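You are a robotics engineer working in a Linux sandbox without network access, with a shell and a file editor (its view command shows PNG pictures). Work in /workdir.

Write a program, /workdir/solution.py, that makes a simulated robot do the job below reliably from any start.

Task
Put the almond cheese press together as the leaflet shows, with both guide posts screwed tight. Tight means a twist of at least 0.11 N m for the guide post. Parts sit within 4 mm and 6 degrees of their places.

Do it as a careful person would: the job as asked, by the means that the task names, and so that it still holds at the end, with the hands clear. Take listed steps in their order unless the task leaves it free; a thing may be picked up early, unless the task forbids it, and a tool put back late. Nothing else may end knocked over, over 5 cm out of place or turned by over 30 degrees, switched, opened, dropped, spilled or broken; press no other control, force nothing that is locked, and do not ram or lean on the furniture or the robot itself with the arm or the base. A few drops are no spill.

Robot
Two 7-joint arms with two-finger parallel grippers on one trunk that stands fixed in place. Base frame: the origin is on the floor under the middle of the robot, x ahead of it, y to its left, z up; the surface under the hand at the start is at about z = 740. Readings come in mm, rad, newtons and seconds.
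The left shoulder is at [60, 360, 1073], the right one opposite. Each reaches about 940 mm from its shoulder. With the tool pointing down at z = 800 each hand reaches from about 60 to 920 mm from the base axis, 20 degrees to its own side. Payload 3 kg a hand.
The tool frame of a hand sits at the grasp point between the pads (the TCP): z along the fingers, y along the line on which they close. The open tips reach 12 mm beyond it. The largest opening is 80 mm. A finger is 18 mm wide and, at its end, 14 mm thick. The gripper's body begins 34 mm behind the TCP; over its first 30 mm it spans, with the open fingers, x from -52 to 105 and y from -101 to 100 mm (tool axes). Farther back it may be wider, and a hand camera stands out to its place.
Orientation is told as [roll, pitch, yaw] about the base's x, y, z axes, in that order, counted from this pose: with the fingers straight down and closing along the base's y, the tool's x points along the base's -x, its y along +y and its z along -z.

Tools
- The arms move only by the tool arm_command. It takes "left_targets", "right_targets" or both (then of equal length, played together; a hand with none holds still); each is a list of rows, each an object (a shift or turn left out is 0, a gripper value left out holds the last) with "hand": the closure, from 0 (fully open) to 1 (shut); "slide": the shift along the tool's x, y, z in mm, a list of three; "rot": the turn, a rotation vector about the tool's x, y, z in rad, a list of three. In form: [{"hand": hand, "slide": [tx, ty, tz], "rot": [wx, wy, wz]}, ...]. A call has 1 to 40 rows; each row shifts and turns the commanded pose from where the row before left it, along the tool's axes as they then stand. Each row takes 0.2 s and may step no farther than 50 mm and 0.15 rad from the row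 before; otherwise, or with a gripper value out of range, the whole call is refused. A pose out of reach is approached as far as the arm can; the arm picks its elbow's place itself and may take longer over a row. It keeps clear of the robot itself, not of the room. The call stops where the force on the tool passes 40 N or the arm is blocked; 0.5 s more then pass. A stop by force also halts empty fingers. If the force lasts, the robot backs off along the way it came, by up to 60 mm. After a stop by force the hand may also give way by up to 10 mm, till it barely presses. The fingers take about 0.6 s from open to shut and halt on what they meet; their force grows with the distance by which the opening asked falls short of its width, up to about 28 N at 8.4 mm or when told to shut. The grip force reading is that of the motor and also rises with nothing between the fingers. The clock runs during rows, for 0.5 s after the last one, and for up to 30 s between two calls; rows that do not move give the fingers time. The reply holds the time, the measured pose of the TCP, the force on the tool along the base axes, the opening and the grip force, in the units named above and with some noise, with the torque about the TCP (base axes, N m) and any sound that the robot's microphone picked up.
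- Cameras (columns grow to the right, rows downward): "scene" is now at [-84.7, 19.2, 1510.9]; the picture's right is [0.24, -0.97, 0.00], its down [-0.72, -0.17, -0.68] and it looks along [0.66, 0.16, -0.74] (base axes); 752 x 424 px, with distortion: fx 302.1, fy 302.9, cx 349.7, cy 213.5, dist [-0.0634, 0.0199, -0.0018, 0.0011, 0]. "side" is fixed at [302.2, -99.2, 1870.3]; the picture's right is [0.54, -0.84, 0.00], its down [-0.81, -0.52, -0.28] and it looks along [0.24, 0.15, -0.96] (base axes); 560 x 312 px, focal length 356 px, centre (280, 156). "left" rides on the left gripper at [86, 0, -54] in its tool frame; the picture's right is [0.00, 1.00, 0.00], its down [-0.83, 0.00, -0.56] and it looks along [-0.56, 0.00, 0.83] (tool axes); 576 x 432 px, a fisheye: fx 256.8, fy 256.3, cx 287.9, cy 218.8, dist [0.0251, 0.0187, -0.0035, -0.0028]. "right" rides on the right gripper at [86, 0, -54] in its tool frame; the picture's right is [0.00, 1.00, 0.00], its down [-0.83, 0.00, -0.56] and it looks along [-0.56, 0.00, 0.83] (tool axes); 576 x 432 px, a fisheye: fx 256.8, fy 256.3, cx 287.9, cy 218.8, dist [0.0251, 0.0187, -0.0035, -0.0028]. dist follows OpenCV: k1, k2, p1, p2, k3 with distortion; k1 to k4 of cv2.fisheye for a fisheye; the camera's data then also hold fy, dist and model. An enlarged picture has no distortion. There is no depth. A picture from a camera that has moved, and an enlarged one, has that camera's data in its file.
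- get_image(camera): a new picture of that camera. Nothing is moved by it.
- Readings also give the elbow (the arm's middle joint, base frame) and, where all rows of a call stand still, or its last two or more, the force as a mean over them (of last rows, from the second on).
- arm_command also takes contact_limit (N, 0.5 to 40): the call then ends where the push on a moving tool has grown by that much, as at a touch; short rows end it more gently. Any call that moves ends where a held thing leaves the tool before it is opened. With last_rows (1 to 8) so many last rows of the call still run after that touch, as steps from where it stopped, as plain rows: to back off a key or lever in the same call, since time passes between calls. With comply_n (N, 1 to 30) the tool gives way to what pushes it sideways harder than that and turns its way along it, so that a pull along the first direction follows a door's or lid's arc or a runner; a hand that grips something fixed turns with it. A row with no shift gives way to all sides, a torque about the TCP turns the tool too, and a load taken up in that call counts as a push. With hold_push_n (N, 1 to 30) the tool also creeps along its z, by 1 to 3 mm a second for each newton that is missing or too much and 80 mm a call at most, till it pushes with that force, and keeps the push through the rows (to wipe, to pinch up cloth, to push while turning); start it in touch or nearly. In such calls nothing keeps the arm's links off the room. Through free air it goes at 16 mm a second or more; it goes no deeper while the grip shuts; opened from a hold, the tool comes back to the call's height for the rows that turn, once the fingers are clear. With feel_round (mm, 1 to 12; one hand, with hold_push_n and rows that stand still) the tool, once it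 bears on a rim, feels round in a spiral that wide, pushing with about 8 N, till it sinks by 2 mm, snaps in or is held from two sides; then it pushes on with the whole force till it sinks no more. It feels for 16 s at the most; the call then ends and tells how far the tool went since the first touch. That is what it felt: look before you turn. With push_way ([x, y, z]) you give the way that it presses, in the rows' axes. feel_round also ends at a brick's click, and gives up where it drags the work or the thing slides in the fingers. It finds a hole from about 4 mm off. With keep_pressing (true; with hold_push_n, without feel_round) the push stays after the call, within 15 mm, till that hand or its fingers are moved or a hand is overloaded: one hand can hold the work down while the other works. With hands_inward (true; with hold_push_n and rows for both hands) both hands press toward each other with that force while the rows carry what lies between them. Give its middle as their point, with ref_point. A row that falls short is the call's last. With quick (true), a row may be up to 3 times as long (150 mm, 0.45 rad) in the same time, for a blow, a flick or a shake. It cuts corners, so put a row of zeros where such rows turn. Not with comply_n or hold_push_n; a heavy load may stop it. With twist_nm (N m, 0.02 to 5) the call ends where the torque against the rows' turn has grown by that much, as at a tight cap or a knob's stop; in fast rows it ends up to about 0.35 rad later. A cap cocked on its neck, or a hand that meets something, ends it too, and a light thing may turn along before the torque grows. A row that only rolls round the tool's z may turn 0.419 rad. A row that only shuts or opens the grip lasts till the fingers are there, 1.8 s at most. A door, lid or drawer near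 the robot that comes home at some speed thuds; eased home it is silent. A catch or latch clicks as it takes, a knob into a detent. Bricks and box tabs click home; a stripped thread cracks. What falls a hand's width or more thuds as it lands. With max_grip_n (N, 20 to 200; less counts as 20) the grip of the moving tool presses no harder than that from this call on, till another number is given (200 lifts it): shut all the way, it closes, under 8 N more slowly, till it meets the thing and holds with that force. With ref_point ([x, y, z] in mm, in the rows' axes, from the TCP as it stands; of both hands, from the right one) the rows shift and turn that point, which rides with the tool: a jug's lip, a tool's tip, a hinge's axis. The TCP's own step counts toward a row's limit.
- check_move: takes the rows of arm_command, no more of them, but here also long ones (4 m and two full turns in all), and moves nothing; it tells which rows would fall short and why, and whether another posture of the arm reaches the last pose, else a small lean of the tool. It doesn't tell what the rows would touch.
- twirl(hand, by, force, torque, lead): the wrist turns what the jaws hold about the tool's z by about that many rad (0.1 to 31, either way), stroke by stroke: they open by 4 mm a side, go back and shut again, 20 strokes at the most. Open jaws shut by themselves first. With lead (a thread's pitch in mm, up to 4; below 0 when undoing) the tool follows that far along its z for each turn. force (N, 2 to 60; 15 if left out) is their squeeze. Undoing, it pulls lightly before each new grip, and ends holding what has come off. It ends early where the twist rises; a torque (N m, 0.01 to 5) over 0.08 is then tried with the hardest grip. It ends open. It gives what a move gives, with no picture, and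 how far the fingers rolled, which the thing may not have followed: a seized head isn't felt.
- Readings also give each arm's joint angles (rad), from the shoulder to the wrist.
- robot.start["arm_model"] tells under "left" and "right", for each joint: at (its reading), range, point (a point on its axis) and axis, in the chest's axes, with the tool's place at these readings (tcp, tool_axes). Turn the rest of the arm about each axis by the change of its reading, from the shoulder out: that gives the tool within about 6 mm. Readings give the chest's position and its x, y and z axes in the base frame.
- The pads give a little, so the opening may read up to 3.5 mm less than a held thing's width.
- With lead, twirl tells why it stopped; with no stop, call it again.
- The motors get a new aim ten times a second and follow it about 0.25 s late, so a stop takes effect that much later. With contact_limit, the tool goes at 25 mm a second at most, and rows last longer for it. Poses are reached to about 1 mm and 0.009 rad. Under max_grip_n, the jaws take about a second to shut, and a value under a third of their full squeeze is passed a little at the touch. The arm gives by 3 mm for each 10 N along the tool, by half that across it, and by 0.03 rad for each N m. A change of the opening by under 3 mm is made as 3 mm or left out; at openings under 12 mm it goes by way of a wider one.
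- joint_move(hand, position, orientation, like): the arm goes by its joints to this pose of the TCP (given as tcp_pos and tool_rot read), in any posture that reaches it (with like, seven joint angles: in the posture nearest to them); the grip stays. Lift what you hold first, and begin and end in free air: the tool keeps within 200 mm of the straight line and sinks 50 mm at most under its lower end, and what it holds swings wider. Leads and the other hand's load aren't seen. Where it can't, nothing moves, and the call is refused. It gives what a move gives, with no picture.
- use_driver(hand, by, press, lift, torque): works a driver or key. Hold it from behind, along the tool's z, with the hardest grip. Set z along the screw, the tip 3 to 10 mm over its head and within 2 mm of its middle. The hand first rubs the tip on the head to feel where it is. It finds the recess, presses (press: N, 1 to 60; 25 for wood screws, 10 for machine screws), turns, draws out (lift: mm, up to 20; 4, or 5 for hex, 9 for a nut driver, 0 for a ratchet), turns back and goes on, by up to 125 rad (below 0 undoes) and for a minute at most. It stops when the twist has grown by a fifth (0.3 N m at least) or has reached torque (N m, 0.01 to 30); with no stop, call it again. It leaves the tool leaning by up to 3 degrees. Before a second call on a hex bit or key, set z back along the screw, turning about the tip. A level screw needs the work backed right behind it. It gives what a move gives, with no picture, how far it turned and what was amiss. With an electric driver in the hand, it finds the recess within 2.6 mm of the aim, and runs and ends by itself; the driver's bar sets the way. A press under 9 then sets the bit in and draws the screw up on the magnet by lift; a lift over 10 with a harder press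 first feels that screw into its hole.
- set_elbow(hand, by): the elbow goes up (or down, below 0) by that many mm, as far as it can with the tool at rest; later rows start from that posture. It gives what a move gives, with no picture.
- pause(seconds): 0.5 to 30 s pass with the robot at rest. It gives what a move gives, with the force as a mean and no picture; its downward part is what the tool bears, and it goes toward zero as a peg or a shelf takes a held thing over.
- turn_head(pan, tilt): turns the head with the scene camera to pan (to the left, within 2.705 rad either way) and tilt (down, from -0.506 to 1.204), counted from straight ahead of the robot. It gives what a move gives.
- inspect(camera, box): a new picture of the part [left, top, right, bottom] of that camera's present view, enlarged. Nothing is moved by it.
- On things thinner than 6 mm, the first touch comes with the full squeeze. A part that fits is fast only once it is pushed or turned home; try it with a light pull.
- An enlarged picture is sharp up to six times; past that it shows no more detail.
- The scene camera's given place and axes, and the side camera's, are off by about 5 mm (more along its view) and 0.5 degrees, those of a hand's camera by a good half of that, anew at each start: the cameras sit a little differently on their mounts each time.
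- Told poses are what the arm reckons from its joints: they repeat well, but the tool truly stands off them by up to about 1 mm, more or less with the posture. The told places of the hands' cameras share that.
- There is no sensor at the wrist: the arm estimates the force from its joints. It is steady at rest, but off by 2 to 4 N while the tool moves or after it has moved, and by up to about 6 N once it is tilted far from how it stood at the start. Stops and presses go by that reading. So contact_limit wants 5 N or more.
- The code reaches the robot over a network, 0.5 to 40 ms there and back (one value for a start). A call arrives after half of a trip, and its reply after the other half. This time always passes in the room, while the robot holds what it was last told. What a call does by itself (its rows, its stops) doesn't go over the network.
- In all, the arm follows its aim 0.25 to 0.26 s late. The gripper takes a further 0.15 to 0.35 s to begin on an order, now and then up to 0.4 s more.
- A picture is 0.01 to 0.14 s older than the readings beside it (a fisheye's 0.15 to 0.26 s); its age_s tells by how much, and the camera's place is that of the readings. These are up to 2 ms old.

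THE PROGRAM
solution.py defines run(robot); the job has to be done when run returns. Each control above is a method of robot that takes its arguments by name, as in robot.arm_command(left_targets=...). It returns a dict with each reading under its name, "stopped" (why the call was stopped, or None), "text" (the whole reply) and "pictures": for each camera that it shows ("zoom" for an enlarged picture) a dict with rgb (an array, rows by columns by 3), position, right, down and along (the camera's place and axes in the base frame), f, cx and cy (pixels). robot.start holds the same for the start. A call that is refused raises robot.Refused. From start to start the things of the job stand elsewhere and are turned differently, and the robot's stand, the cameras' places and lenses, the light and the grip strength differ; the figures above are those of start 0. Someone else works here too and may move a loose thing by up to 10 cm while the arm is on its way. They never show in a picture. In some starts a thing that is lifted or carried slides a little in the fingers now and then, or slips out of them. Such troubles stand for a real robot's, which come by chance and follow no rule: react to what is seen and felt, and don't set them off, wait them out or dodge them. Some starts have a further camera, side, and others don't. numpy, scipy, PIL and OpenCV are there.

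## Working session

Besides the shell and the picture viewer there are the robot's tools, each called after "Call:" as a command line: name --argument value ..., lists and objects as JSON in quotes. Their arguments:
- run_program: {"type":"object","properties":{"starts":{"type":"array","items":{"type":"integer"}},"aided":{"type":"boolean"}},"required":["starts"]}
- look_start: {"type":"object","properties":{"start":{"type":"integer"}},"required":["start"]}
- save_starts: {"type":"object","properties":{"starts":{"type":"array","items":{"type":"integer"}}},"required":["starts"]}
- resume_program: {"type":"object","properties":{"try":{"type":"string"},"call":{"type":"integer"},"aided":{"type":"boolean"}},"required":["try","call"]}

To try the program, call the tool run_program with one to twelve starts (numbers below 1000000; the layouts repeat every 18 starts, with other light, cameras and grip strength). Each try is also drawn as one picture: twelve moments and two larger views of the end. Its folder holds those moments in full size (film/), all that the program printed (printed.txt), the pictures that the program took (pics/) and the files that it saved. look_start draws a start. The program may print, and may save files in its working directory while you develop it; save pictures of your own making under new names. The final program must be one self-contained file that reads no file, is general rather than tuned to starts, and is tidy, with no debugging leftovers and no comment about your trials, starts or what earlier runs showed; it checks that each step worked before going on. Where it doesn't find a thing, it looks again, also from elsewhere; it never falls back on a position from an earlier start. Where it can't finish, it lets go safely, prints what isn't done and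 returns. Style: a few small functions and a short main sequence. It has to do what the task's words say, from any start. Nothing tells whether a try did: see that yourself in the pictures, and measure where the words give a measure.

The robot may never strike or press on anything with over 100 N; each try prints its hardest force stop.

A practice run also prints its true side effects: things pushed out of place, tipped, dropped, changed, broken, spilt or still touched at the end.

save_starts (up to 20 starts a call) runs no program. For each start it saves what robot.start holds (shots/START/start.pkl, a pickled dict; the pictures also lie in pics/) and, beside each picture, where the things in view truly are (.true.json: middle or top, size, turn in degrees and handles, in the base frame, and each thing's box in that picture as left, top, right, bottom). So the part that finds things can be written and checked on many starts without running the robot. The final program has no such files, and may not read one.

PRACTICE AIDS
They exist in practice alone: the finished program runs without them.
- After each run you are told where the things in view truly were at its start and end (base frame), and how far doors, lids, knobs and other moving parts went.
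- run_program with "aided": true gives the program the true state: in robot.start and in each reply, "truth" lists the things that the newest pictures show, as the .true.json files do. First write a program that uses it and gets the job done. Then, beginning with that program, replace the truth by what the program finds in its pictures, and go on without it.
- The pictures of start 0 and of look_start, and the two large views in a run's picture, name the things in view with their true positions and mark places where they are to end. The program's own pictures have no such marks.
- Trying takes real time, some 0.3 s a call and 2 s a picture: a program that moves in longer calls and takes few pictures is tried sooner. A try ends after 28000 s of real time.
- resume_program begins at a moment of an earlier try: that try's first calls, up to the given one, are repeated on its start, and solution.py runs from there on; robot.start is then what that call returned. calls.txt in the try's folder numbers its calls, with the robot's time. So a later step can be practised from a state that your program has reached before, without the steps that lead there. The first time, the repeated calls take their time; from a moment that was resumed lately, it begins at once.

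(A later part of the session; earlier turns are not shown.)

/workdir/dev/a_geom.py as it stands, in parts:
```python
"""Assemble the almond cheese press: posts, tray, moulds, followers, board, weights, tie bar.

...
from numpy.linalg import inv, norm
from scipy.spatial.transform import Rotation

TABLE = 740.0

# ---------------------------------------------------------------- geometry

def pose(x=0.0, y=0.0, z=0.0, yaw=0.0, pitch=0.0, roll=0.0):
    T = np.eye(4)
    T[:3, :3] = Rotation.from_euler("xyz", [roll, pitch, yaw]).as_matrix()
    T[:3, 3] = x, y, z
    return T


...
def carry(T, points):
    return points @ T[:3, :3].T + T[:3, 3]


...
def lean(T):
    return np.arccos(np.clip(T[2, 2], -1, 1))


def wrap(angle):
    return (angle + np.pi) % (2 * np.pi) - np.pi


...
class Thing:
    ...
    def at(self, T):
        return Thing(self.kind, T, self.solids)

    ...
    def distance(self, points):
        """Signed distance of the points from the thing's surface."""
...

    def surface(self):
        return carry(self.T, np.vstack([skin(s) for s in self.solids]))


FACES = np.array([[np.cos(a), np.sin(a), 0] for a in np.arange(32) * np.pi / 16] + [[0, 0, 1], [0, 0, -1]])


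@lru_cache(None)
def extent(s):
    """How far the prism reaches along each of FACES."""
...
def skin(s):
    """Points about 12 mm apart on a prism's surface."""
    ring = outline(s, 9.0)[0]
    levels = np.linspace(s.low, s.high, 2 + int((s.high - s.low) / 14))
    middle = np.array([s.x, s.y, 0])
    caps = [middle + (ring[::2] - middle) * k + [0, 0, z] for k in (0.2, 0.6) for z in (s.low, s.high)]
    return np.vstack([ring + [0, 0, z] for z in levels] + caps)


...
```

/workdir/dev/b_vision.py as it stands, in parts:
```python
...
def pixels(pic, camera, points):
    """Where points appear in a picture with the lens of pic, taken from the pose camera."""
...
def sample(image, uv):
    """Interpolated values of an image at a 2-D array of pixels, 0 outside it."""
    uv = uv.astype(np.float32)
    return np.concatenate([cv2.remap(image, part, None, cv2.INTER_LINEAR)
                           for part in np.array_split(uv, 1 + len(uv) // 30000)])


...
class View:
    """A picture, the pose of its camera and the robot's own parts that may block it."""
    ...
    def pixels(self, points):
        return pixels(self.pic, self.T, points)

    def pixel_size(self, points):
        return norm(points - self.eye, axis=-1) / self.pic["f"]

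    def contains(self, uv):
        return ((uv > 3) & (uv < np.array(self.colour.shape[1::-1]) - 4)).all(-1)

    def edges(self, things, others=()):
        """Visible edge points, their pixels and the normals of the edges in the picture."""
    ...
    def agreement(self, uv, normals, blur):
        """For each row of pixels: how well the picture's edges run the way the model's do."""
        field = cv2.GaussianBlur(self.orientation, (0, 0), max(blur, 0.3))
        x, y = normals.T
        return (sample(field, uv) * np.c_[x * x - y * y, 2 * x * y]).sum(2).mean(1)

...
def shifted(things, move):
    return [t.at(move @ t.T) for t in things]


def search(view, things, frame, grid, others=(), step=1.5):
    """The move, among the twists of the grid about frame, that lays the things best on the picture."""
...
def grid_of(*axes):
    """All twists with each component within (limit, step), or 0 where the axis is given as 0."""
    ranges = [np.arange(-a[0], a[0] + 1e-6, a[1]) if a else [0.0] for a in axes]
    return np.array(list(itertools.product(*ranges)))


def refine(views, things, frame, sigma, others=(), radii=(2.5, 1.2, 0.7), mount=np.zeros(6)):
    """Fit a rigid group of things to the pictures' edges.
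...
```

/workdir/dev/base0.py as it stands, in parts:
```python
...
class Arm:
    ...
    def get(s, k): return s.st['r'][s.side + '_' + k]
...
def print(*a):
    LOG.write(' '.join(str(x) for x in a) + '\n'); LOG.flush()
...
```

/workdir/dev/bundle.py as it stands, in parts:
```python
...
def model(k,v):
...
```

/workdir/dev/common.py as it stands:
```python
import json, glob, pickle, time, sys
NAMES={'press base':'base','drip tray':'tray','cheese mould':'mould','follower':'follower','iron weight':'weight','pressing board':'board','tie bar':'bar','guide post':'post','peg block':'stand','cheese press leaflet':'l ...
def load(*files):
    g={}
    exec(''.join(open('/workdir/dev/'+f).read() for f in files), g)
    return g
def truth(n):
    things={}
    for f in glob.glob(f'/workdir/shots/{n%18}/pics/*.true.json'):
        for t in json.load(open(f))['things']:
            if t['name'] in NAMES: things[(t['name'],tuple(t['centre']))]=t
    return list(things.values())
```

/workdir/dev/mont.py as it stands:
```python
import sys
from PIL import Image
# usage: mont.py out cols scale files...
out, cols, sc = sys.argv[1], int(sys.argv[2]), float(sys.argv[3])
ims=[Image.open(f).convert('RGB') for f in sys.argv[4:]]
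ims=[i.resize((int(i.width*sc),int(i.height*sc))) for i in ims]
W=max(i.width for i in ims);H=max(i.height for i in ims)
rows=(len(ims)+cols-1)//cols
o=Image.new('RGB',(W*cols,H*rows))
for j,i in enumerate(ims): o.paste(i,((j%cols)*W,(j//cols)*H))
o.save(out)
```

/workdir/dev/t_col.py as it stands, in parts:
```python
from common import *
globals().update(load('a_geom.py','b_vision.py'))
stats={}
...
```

View /workdir/pics/m.png

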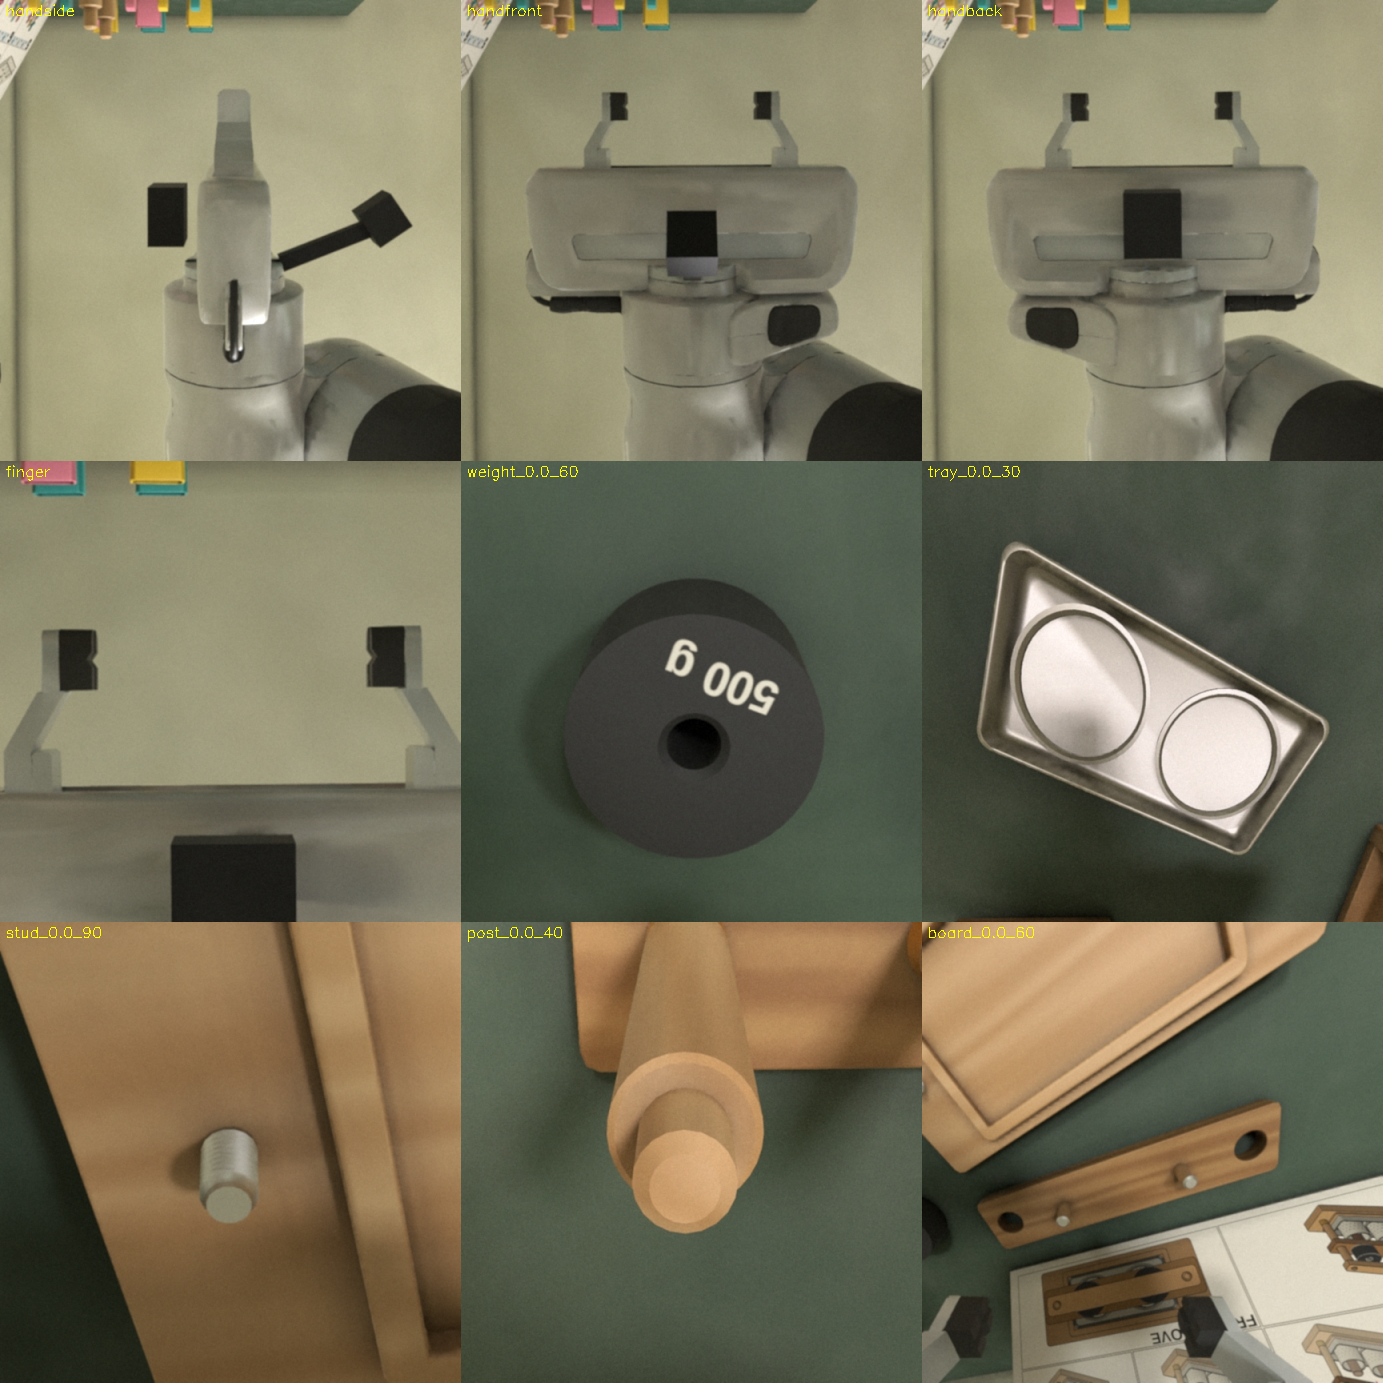

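View /workdir/runs/007_start19/film.png

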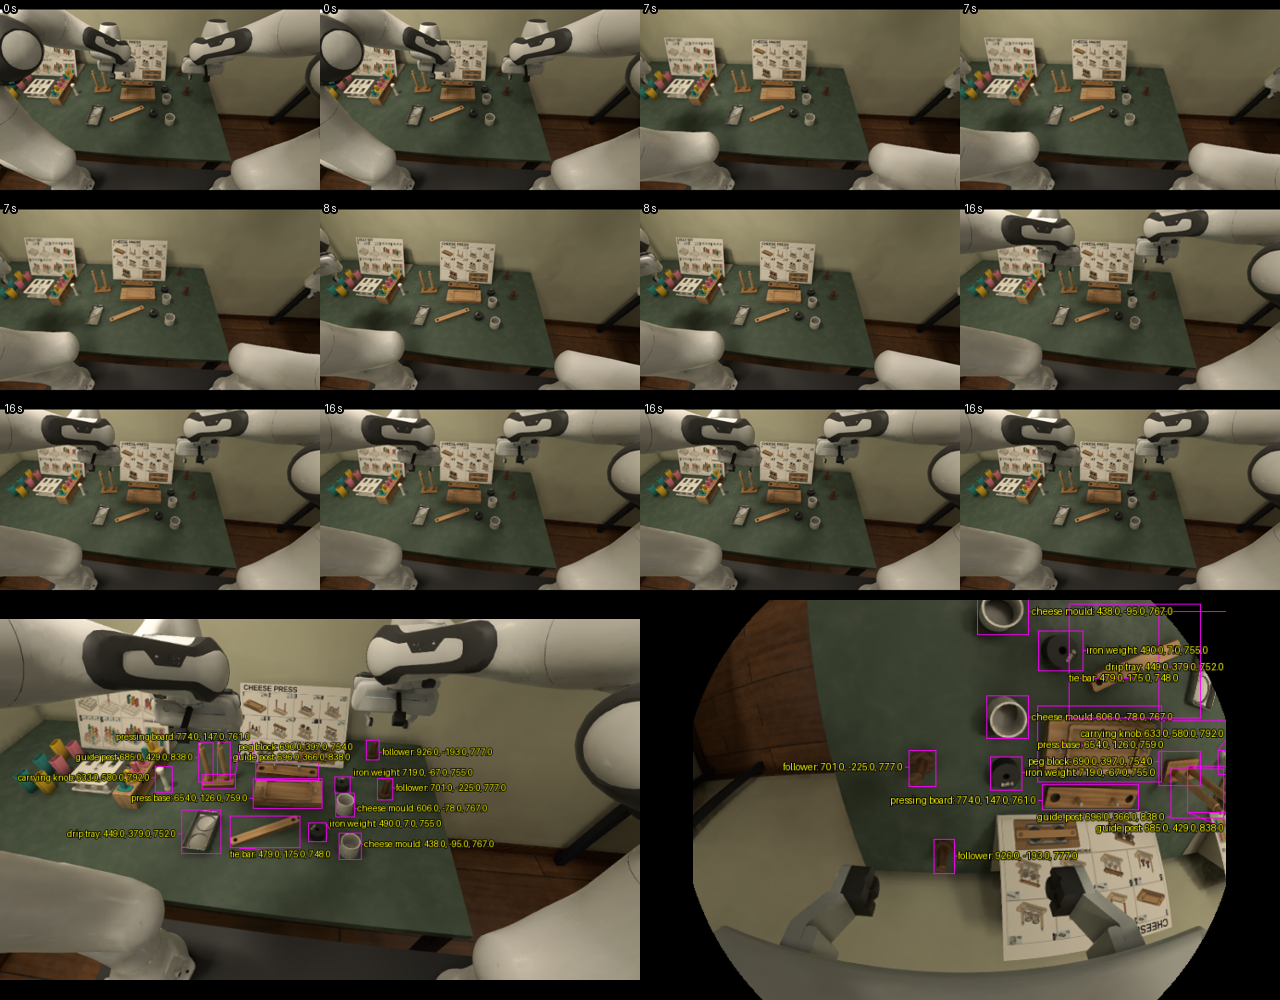

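```bash
cd /workdir/dev; python3 - <<'E'
s=open('a_geom.py').read()
s=s.replace('''    def surface(self):
        return carry(self.T, np.vstack([skin(s) for s in self.solids]))
''','''    def surface(self):
        return carry(self.T, np.vstack([skin(s) for s in self.solids]))

    def core(self):
        """Forty points spread through the thing, a little under its surface."""
        points = self.surface()
        points = points[np.linspace(0, len(points) - 1, 40).astype(int)]
        return points + 0.15 * (points.mean(0) - points)
''')
s=s.replace('''    middle = np.array([s.x, s.y, 0])
    caps = [middle + (ring[::2] - middle) * k + [0, 0, z] for k in (0.2, 0.6) for z in (s.low, s.high)]
    return np.vstack([ring + [0, 0, z] for z in levels] + caps)
''','''    across = [mid + np.linspace(-0.5, 0.5, 2 + int(size / 14))[1:-1] * size
              for mid, size in ((s.x, s.length), (s.y, s.width))]
    caps = np.array(list(itertools.product(*across, (s.low, s.high)))).reshape(-1, 3)
    return np.vstack([ring + [0, 0, z] for z in levels] + [caps])
''')
s=s.replace('''def wrap(angle):''','''def lifted(T, height):
    return pose(z=height) @ T


def wrap(angle):''')
s=s.replace('''# ---------------------------------------------------------------- geometry
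''','''class Trouble(Exception):
    """A step did not go as planned."""


# ---------------------------------------------------------------- geometry
''')
open('a_geom.py','w').write(s)
s=open('b_vision.py').read()
s=s.replace('''        return ((uv > 3) & (uv < np.array(self.colour.shape[1::-1]) - 4)).all(-1)
''','''        size = np.array(self.colour.shape[1::-1])
        lens = size[0] / 2 if self.pic.get("model") == "fisheye" else np.inf
        return ((uv > 3) & (uv < size - 4)).all(-1) & (norm(uv - size / 2, axis=-1) < lens)
''')
open('b_vision.py','w').write(s)
E
cat > c_find.py <<'E'
# ---------------------------------------------------------------- finding things

UPRIGHT = pose(z=TABLE)
COUNT = {"base": 1, "leaflet": 1, "board": 1, "bar": 1, "stand": 1, "post": 2, "tray": 1,
         "mould": 2, "follower": 2, "weight": 2}
ROUND = ("post", "mould", "follower", "weight")
RESTS = {"leaflet": [pose(z=TABLE + 2, roll=np.radians(60))]}
# Bounds on (brightness, redness), both counted from the table's green.
WOOD, PALE = ((-0.7, 0.42), (1.5, 1.2)), ((-0.4, 0.11), (2.0, 0.42))
COLOURS = {"leaflet": PALE, "tray": PALE, "mould": PALE,
           "follower": ((-1.5, 0.38), (0.2, 1.2)), "weight": ((-2.0, 0.06), (-0.1, 0.42))}
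AREA = np.array(list(itertools.product(np.arange(260, 1021, 5.0), np.arange(-500, 701, 5.0), [0.0])))


def tint(view):
    """Brightness and redness of each pixel, counted from the table's green."""
    uv = view.pixels(AREA[::13] + [0, 0, TABLE])
    seen = sample(view.colour, uv[view.contains(uv), None])[:, 0]
    seen = seen[seen[:, 0] > 3.6]
    green = np.median(seen[seen[:, 1] <= np.percentile(seen[:, 1], 50)], axis=0)
    return (view.colour - green)[..., :2]


def silhouettes(view, things):
    mask = np.zeros(view.colour.shape[:2], np.uint8)
    for thing in things:
        for s in thing.solids:
            uv = view.pixels(carry(thing.T, skin(s))).clip(-3000, 3000)
            cv2.fillConvexPoly(mask, cv2.convexHull(np.int32(uv.round())), 1)
    return mask


def guesses(view, model, known):
    """Rough poses in which a model may lie about, from its colour and its edges: (score, pose)."""
    low, high = COLOURS.get(model.kind, WOOD)
    colour = tint(view)
    coloured = ((colour > low) & (colour < high)).all(2) & (silhouettes(view, known) == 0)
    coloured = cv2.blur(coloured.astype(np.float32), (5, 5))
    turns = np.arange(-110, -69, 2.0) if model.kind == "leaflet" else np.arange(0, 180, 4.0)
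    if model.kind in ROUND:
        turns = [0.0] if lean(model.T) < 0.1 else np.arange(0, 360, 6.0)
    for yaw in np.radians(turns):
        points, cells = carry(pose(yaw=yaw), model.core()), AREA
        for probes, share in ((points.mean(0, keepdims=True), 0.2), (points[::5], 0.4), (points, 0.55)):
            if len(cells):
                cells = cells[sample(coloured, view.pixels(cells[:, None] + probes)).mean(1) > share]
        patches = (cells[:, :2] // 70) @ [100, 1]
        for patch in np.unique(patches):
            near = cells[patches == patch]
            middle = near.mean(0)
            rim, _, normals = view.edges([model.at(pose(*middle, yaw) @ model.T)])
            if len(rim) > 30:
                keep = slice(None, None, 1 + len(rim) // 120)
                scores = view.agreement(view.pixels(rim[keep] + (near - middle)[:, None]), normals[keep],
                                        2.0 / view.pixel_size(middle + model.T[:3, 3]))
                yield scores.max(), pose(*near[scores.argmax()], yaw) @ model.T


def settle(view, things, others, reach=6.0, turn=0.05):
    """The move that fits things resting on something level, and the quality of the fit."""
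    frame = pose(*things[0].T[:3, 3])
    step = max(1.5, reach / 20)
    turning = things[0].kind not in ROUND or lean(things[0].T) > 0.1
    grid = grid_of((reach, step), (reach, step), 0, 0, 0, turning and (turn, min(turn, step / 100)))
    rough = search(view, things, frame, grid, others, step)
    fine, _, quality = refine([view], shifted(things, rough), rough @ frame, [3, 3, 1, 0, 0, 0.03 * turning],
                              others, (1.5 * step, 1.2, 0.7))
    return fine @ rough, quality


def likeness(view, thing, others):
    """How well the picture shows the thing, from about 0 (not at all) to 1."""
    points, uv, normals = view.edges([thing], others)
    share = len(points) / len(edges([thing], view.eye)[0])
    return view.agreement(uv[None], normals, 0.7)[0] * share ** 0.3 if share > 0.3 else 0.0


def overlap(a, b):
    return a.distance(b.core()).min() < -3 or b.distance(a.core()).min() < -3


def confirm(candidates, known):
    """Those of the candidates (view, thing) that the pictures bear out, fitted, the best first."""
    fits, found = [], []
    for view, thing in candidates:
        thing = thing.at(settle(view, [thing], known)[0] @ thing.T)
        fits.append((likeness(view, thing, known), thing))
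    for score, thing in sorted(fits, key=lambda fit: -fit[0]):
        if score > 0.42 and not any(overlap(thing, other) for other in known + found):
            found.append(thing)
    return found


def detect(views, kind, known):
    """The things of a kind that lie about on the table and are not among the known ones."""
    candidates = []
    for view, rest in itertools.product(views, RESTS.get(kind, [UPRIGHT])):
        best = []
        for _, T in sorted(guesses(view, Thing(kind, rest), known), key=lambda guess: -guess[0]):
            if len(best) < 5 and all(norm((T - other)[:2] * [150, 0, 150, 1]) > 14 for other in best):
                best.append(T)
        candidates += [(view, Thing(kind, T)) for T in best]
    return confirm(candidates, known)


def chart(views, known):
    """The cells of bare table, and points that fill whatever else stands on it."""
    cells = AREA[(AREA[:, :2] % 10 == 0).all(1)] + [0, 0, TABLE]
    columns = cells[:, None] + np.arange(0, 131, 10)[:, None] * [0, 0, 1]
    bare, odd = np.zeros(len(cells), bool), np.zeros(columns.shape[:2], bool)
    for view in views:
        colour, uv = tint(view), view.pixels(columns)
        green = cv2.medianBlur(np.uint8((np.abs(colour[..., 1]) < 0.11) & (colour[..., 0] < 0.6)), 5)
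        explained = cv2.dilate(silhouettes(view, known), np.ones((11, 11)))
        bare |= sample(np.float32(green), uv)[:, 0] > 0.5
        odd |= sample(np.float32((green | explained) == 0), uv) > 0.5
    top = Delaunay(cells[bare, :2])
    inside = np.all([top.find_simplex(cells[:, :2] + d) >= 0 for d in ((20, 0), (-20, 0), (0, -20))], axis=0)
    return cells[bare], columns[np.logical_and.accumulate(odd, axis=1) & inside[:, None]]


E
sed -i 's/^from scipy.spatial.transform import Rotation/from scipy.spatial import Delaunay, cKDTree\nfrom scipy.spatial.transform import Rotation/' a_geom.py
cat > t_det.py <<'E'
from common import *
globals().update(load('a_geom.py','b_vision.py','c_find.py'))
for f in sorted(glob.glob('/workdir/runs/007_start*/shots.pkl'))[int(sys.argv[1])::2]:
    n=int(f.split('start')[1].split('/')[0]); d=pickle.load(open(f,'rb'))
    views=[View(d[k]) for k in 'ab']; known=[]; s=''; t0=time.time()
    tr=truth(n); off=None
    for kind,c in COUNT.items():
        vs=[View(d['full'])] if kind=='leaflet' else views
        t1=time.time()
        if kind=='post':
            st=[k for k in known if k.kind=='stand']
            got=confirm([(v,Thing('post',k.T@pose(x,0,14))) for v in vs for k in st for x in (-32,32)],known)
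        else: got=detect(vs,kind,known)
        s+=' %s(%.0fs):'%(kind[:3],time.time()-t1)
        for i,g in enumerate(got):
            cand=[np.array(t['centre'][:2]) for t in tr if NAMES[t['name']]==kind]
            if kind=='leaflet': cand=[np.array(t['centre'][:2])-96.5*np.array([-np.sin(np.radians(t['yaw'])),np.cos(np.radians(t['yaw']))]) for t in tr if NAMES[t['name']]==kind]
            e=min([g.xy-p for p in cand],key=norm) if cand else np.zeros(2)
            if kind=='base' and i==0: off=e
            s+=' %s%.2f/%.0f'%('' if i<c else 'x',max(likeness(v,g,known) for v in vs),norm(e-off) if off is not None else 0)
        known+=got[:c]
        if len(got)<c: s+=' MISSING'
    bare,cl=chart(views,known)
    im=np.zeros((77,121,3),np.uint8)
    for p in bare: im[int((1020-p[0])/10),int((700-p[1])/10)]=(0,90,0)
    for p in cl: im[int((1020-p[0])/10),int((700-p[1])/10)]=(0,0,100+int(p[2]-740))
    for k in known:
        for p in k.surface():
            if p[0]<1020: im[int((1020-p[0])/10),int((700-p[1])/10),0]=255
    cv2.imwrite('/workdir/pics/ch%d.png'%n,cv2.resize(im,None,fx=3,fy=3,interpolation=0))
    print(n,'%.0fs'%(time.time()-t0),s,flush=True)
E
export OMP_NUM_THREADS=1; (python3 t_det.py 0 > /tmp/o0 2>&1 & python3 t_det.py 1 > /tmp/o1 2>&1; wait); cat /tmp/o0 /tmp/o1; python3 mont.py ../pics/m.png 4 1 ../pics/ch*.png
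```

```text
19 23s  bas(6s): 0.71/0 lea(5s): 0.83/1 x0.83/2 x0.82/2 x0.82/2 x0.82/3 boa(3s): 0.65/0 bar(2s): 0.92/0 x0.44/466 sta(2s): 0.79/1 pos(0s): 0.64/2 0.64/1 tra(4s): 0.65/2 mou(0s): 0.89/1 0.88/1 fol(0s): 0.77/1 0.73/2 wei(0s): 0.80/1 0.74/1
21 19s  bas(6s): 0.55/0 lea(4s): 0.55/27 x0.53/32 x0.53/33 x0.52/23 x0.50/39 boa(2s): 0.54/3 bar(2s): 0.73/7 x0.52/531 x0.46/504 sta(2s): 0.74/9 x0.45/390 pos(0s): 0.63/15 0.60/14 tra(2s): 0.61/9 x0.42/518 mou(0s): 0.86/5 0.85/11 fol(0s): 0.77/8 0.74/8 x0.43/615 wei(0s): 0.77/11 0.76/6
23 20s  bas(5s): 0.69/0 lea(5s): 0.81/11 x0.81/11 x0.80/11 x0.62/11 boa(2s): 0.65/2 bar(2s): 0.90/2 x0.48/533 sta(2s): 0.77/2 x0.48/345 pos(0s): 0.65/6 0.62/4 tra(3s): 0.70/3 x0.42/456 mou(0s): 0.88/3 0.87/4 fol(0s): 0.78/2 0.75/5 wei(0s): 0.77/1 0.72/5
25 22s  bas(7s): 0.70/0 lea(4s): 0.84/7 x0.84/7 x0.84/7 x0.79/7 x0.64/7 boa(3s): 0.57/3 bar(2s): 0.90/2 x0.45/550 sta(2s): 0.76/4 x0.46/268 pos(0s): 0.67/3 0.62/3 tra(3s): 0.67/2 mou(0s): 0.88/4 0.87/2 fol(0s): 0.76/7 0.73/6 wei(0s): 0.75/7 0.74/8
27 24s  bas(7s): 0.70/0 lea(5s): 0.81/13 x0.81/13 x0.81/13 x0.81/13 x0.81/13 boa(3s): 0.66/2 bar(2s): 0.90/0 x0.44/423 sta(2s): 0.78/3 x0.51/303 pos(0s): 0.63/6 0.63/4 tra(4s): 0.66/3 mou(0s): 0.88/2 0.88/1 fol(0s): 0.79/1 0.75/1 wei(0s): 0.80/2 0.77/1
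32 21s  bas(6s): 0.69/0 lea(5s): 0.83/7 x0.83/7 x0.82/7 x0.65/7 x0.55/7 boa(3s): 0.69/2 bar(2s): 0.90/2 x0.45/504 sta(2s): 0.77/7 pos(0s): 0.62/5 0.61/6 tra(3s): 0.68/3 mou(0s): 0.89/3 0.89/3 fol(0s): 0.77/4 0.76/4 wei(0s): 0.72/3 0.71/6
20 22s  bas(6s): 0.70/0 lea(4s): 0.83/5 x0.83/5 x0.83/5 x0.83/5 x0.47/5 boa(3s): 0.66/1 bar(2s): 0.91/1 sta(2s): 0.79/3 pos(0s): 0.62/2 0.61/2 tra(3s): 0.68/1 x0.44/511 mou(0s): 0.88/1 0.88/2 fol(0s): 0.83/3 0.82/2 x0.42/838 wei(0s): 0.74/4 0.67/4
22 21s  bas(6s): 0.71/0 lea(4s): 0.81/2 x0.81/2 x0.81/2 x0.81/2 x0.81/2 boa(3s): 0.60/1 bar(2s): 0.91/3 sta(2s): 0.78/2 x0.44/266 pos(0s): 0.66/5 0.64/3 tra(4s): 0.70/3 mou(0s): 0.89/2 0.87/2 fol(0s): 0.76/2 0.74/1 wei(0s): 0.80/2 0.74/1
24 19s  bas(6s): 0.69/0 lea(4s): 0.80/21 x0.80/21 x0.79/21 x0.62/21 x0.43/21 boa(2s): 0.60/1 bar(2s): 0.90/0 x0.46/523 x0.42/428 sta(2s): 0.77/2 pos(0s): 0.62/3 0.60/2 tra(2s): 0.73/2 mou(0s): 0.89/2 0.88/0 x0.48/59 fol(0s): 0.74/3 0.71/4 x0.42/968 wei(0s): 0.73/3 0.71/4
26 19s  bas(6s): 0.69/0 lea(5s): 0.80/1 x0.80/1 x0.80/2 x0.58/13 x0.55/6 boa(2s): 0.64/1 bar(2s): 0.94/1 x0.44/500 sta(2s): 0.75/1 x0.42/398 pos(0s): 0.67/2 0.58/2 tra(3s): 0.74/2 x0.45/489 mou(0s): 0.87/1 0.87/0 fol(0s): 0.73/1 0.71/2 wei(0s): 0.73/1 0.71/0
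29 21s  bas(7s): 0.61/0 lea(4s): 0.64/26 x0.61/26 x0.60/26 x0.51/26 x0.47/26 boa(3s): 0.60/4 bar(2s): 0.80/4 x0.43/501 sta(2s): 0.77/7 pos(0s): 0.61/10 0.48/10 tra(3s): 0.66/12 mou(0s): 0.87/13 0.86/10 fol(0s): 0.81/8 0.76/5 wei(0s): 0.77/4 0.74/8
34 19s  bas(6s): 0.67/0 lea(4s): 0.68/21 x0.68/21 x0.67/21 x0.66/21 x0.45/21 boa(2s): 0.63/1 bar(2s): 0.90/6 sta(2s): 0.75/2 pos(0s): 0.66/4 0.65/2 tra(3s): 0.61/5 mou(0s): 0.87/3 0.87/6 fol(0s): 0.78/5 0.76/4 wei(0s): 0.75/6 0.74/4
```

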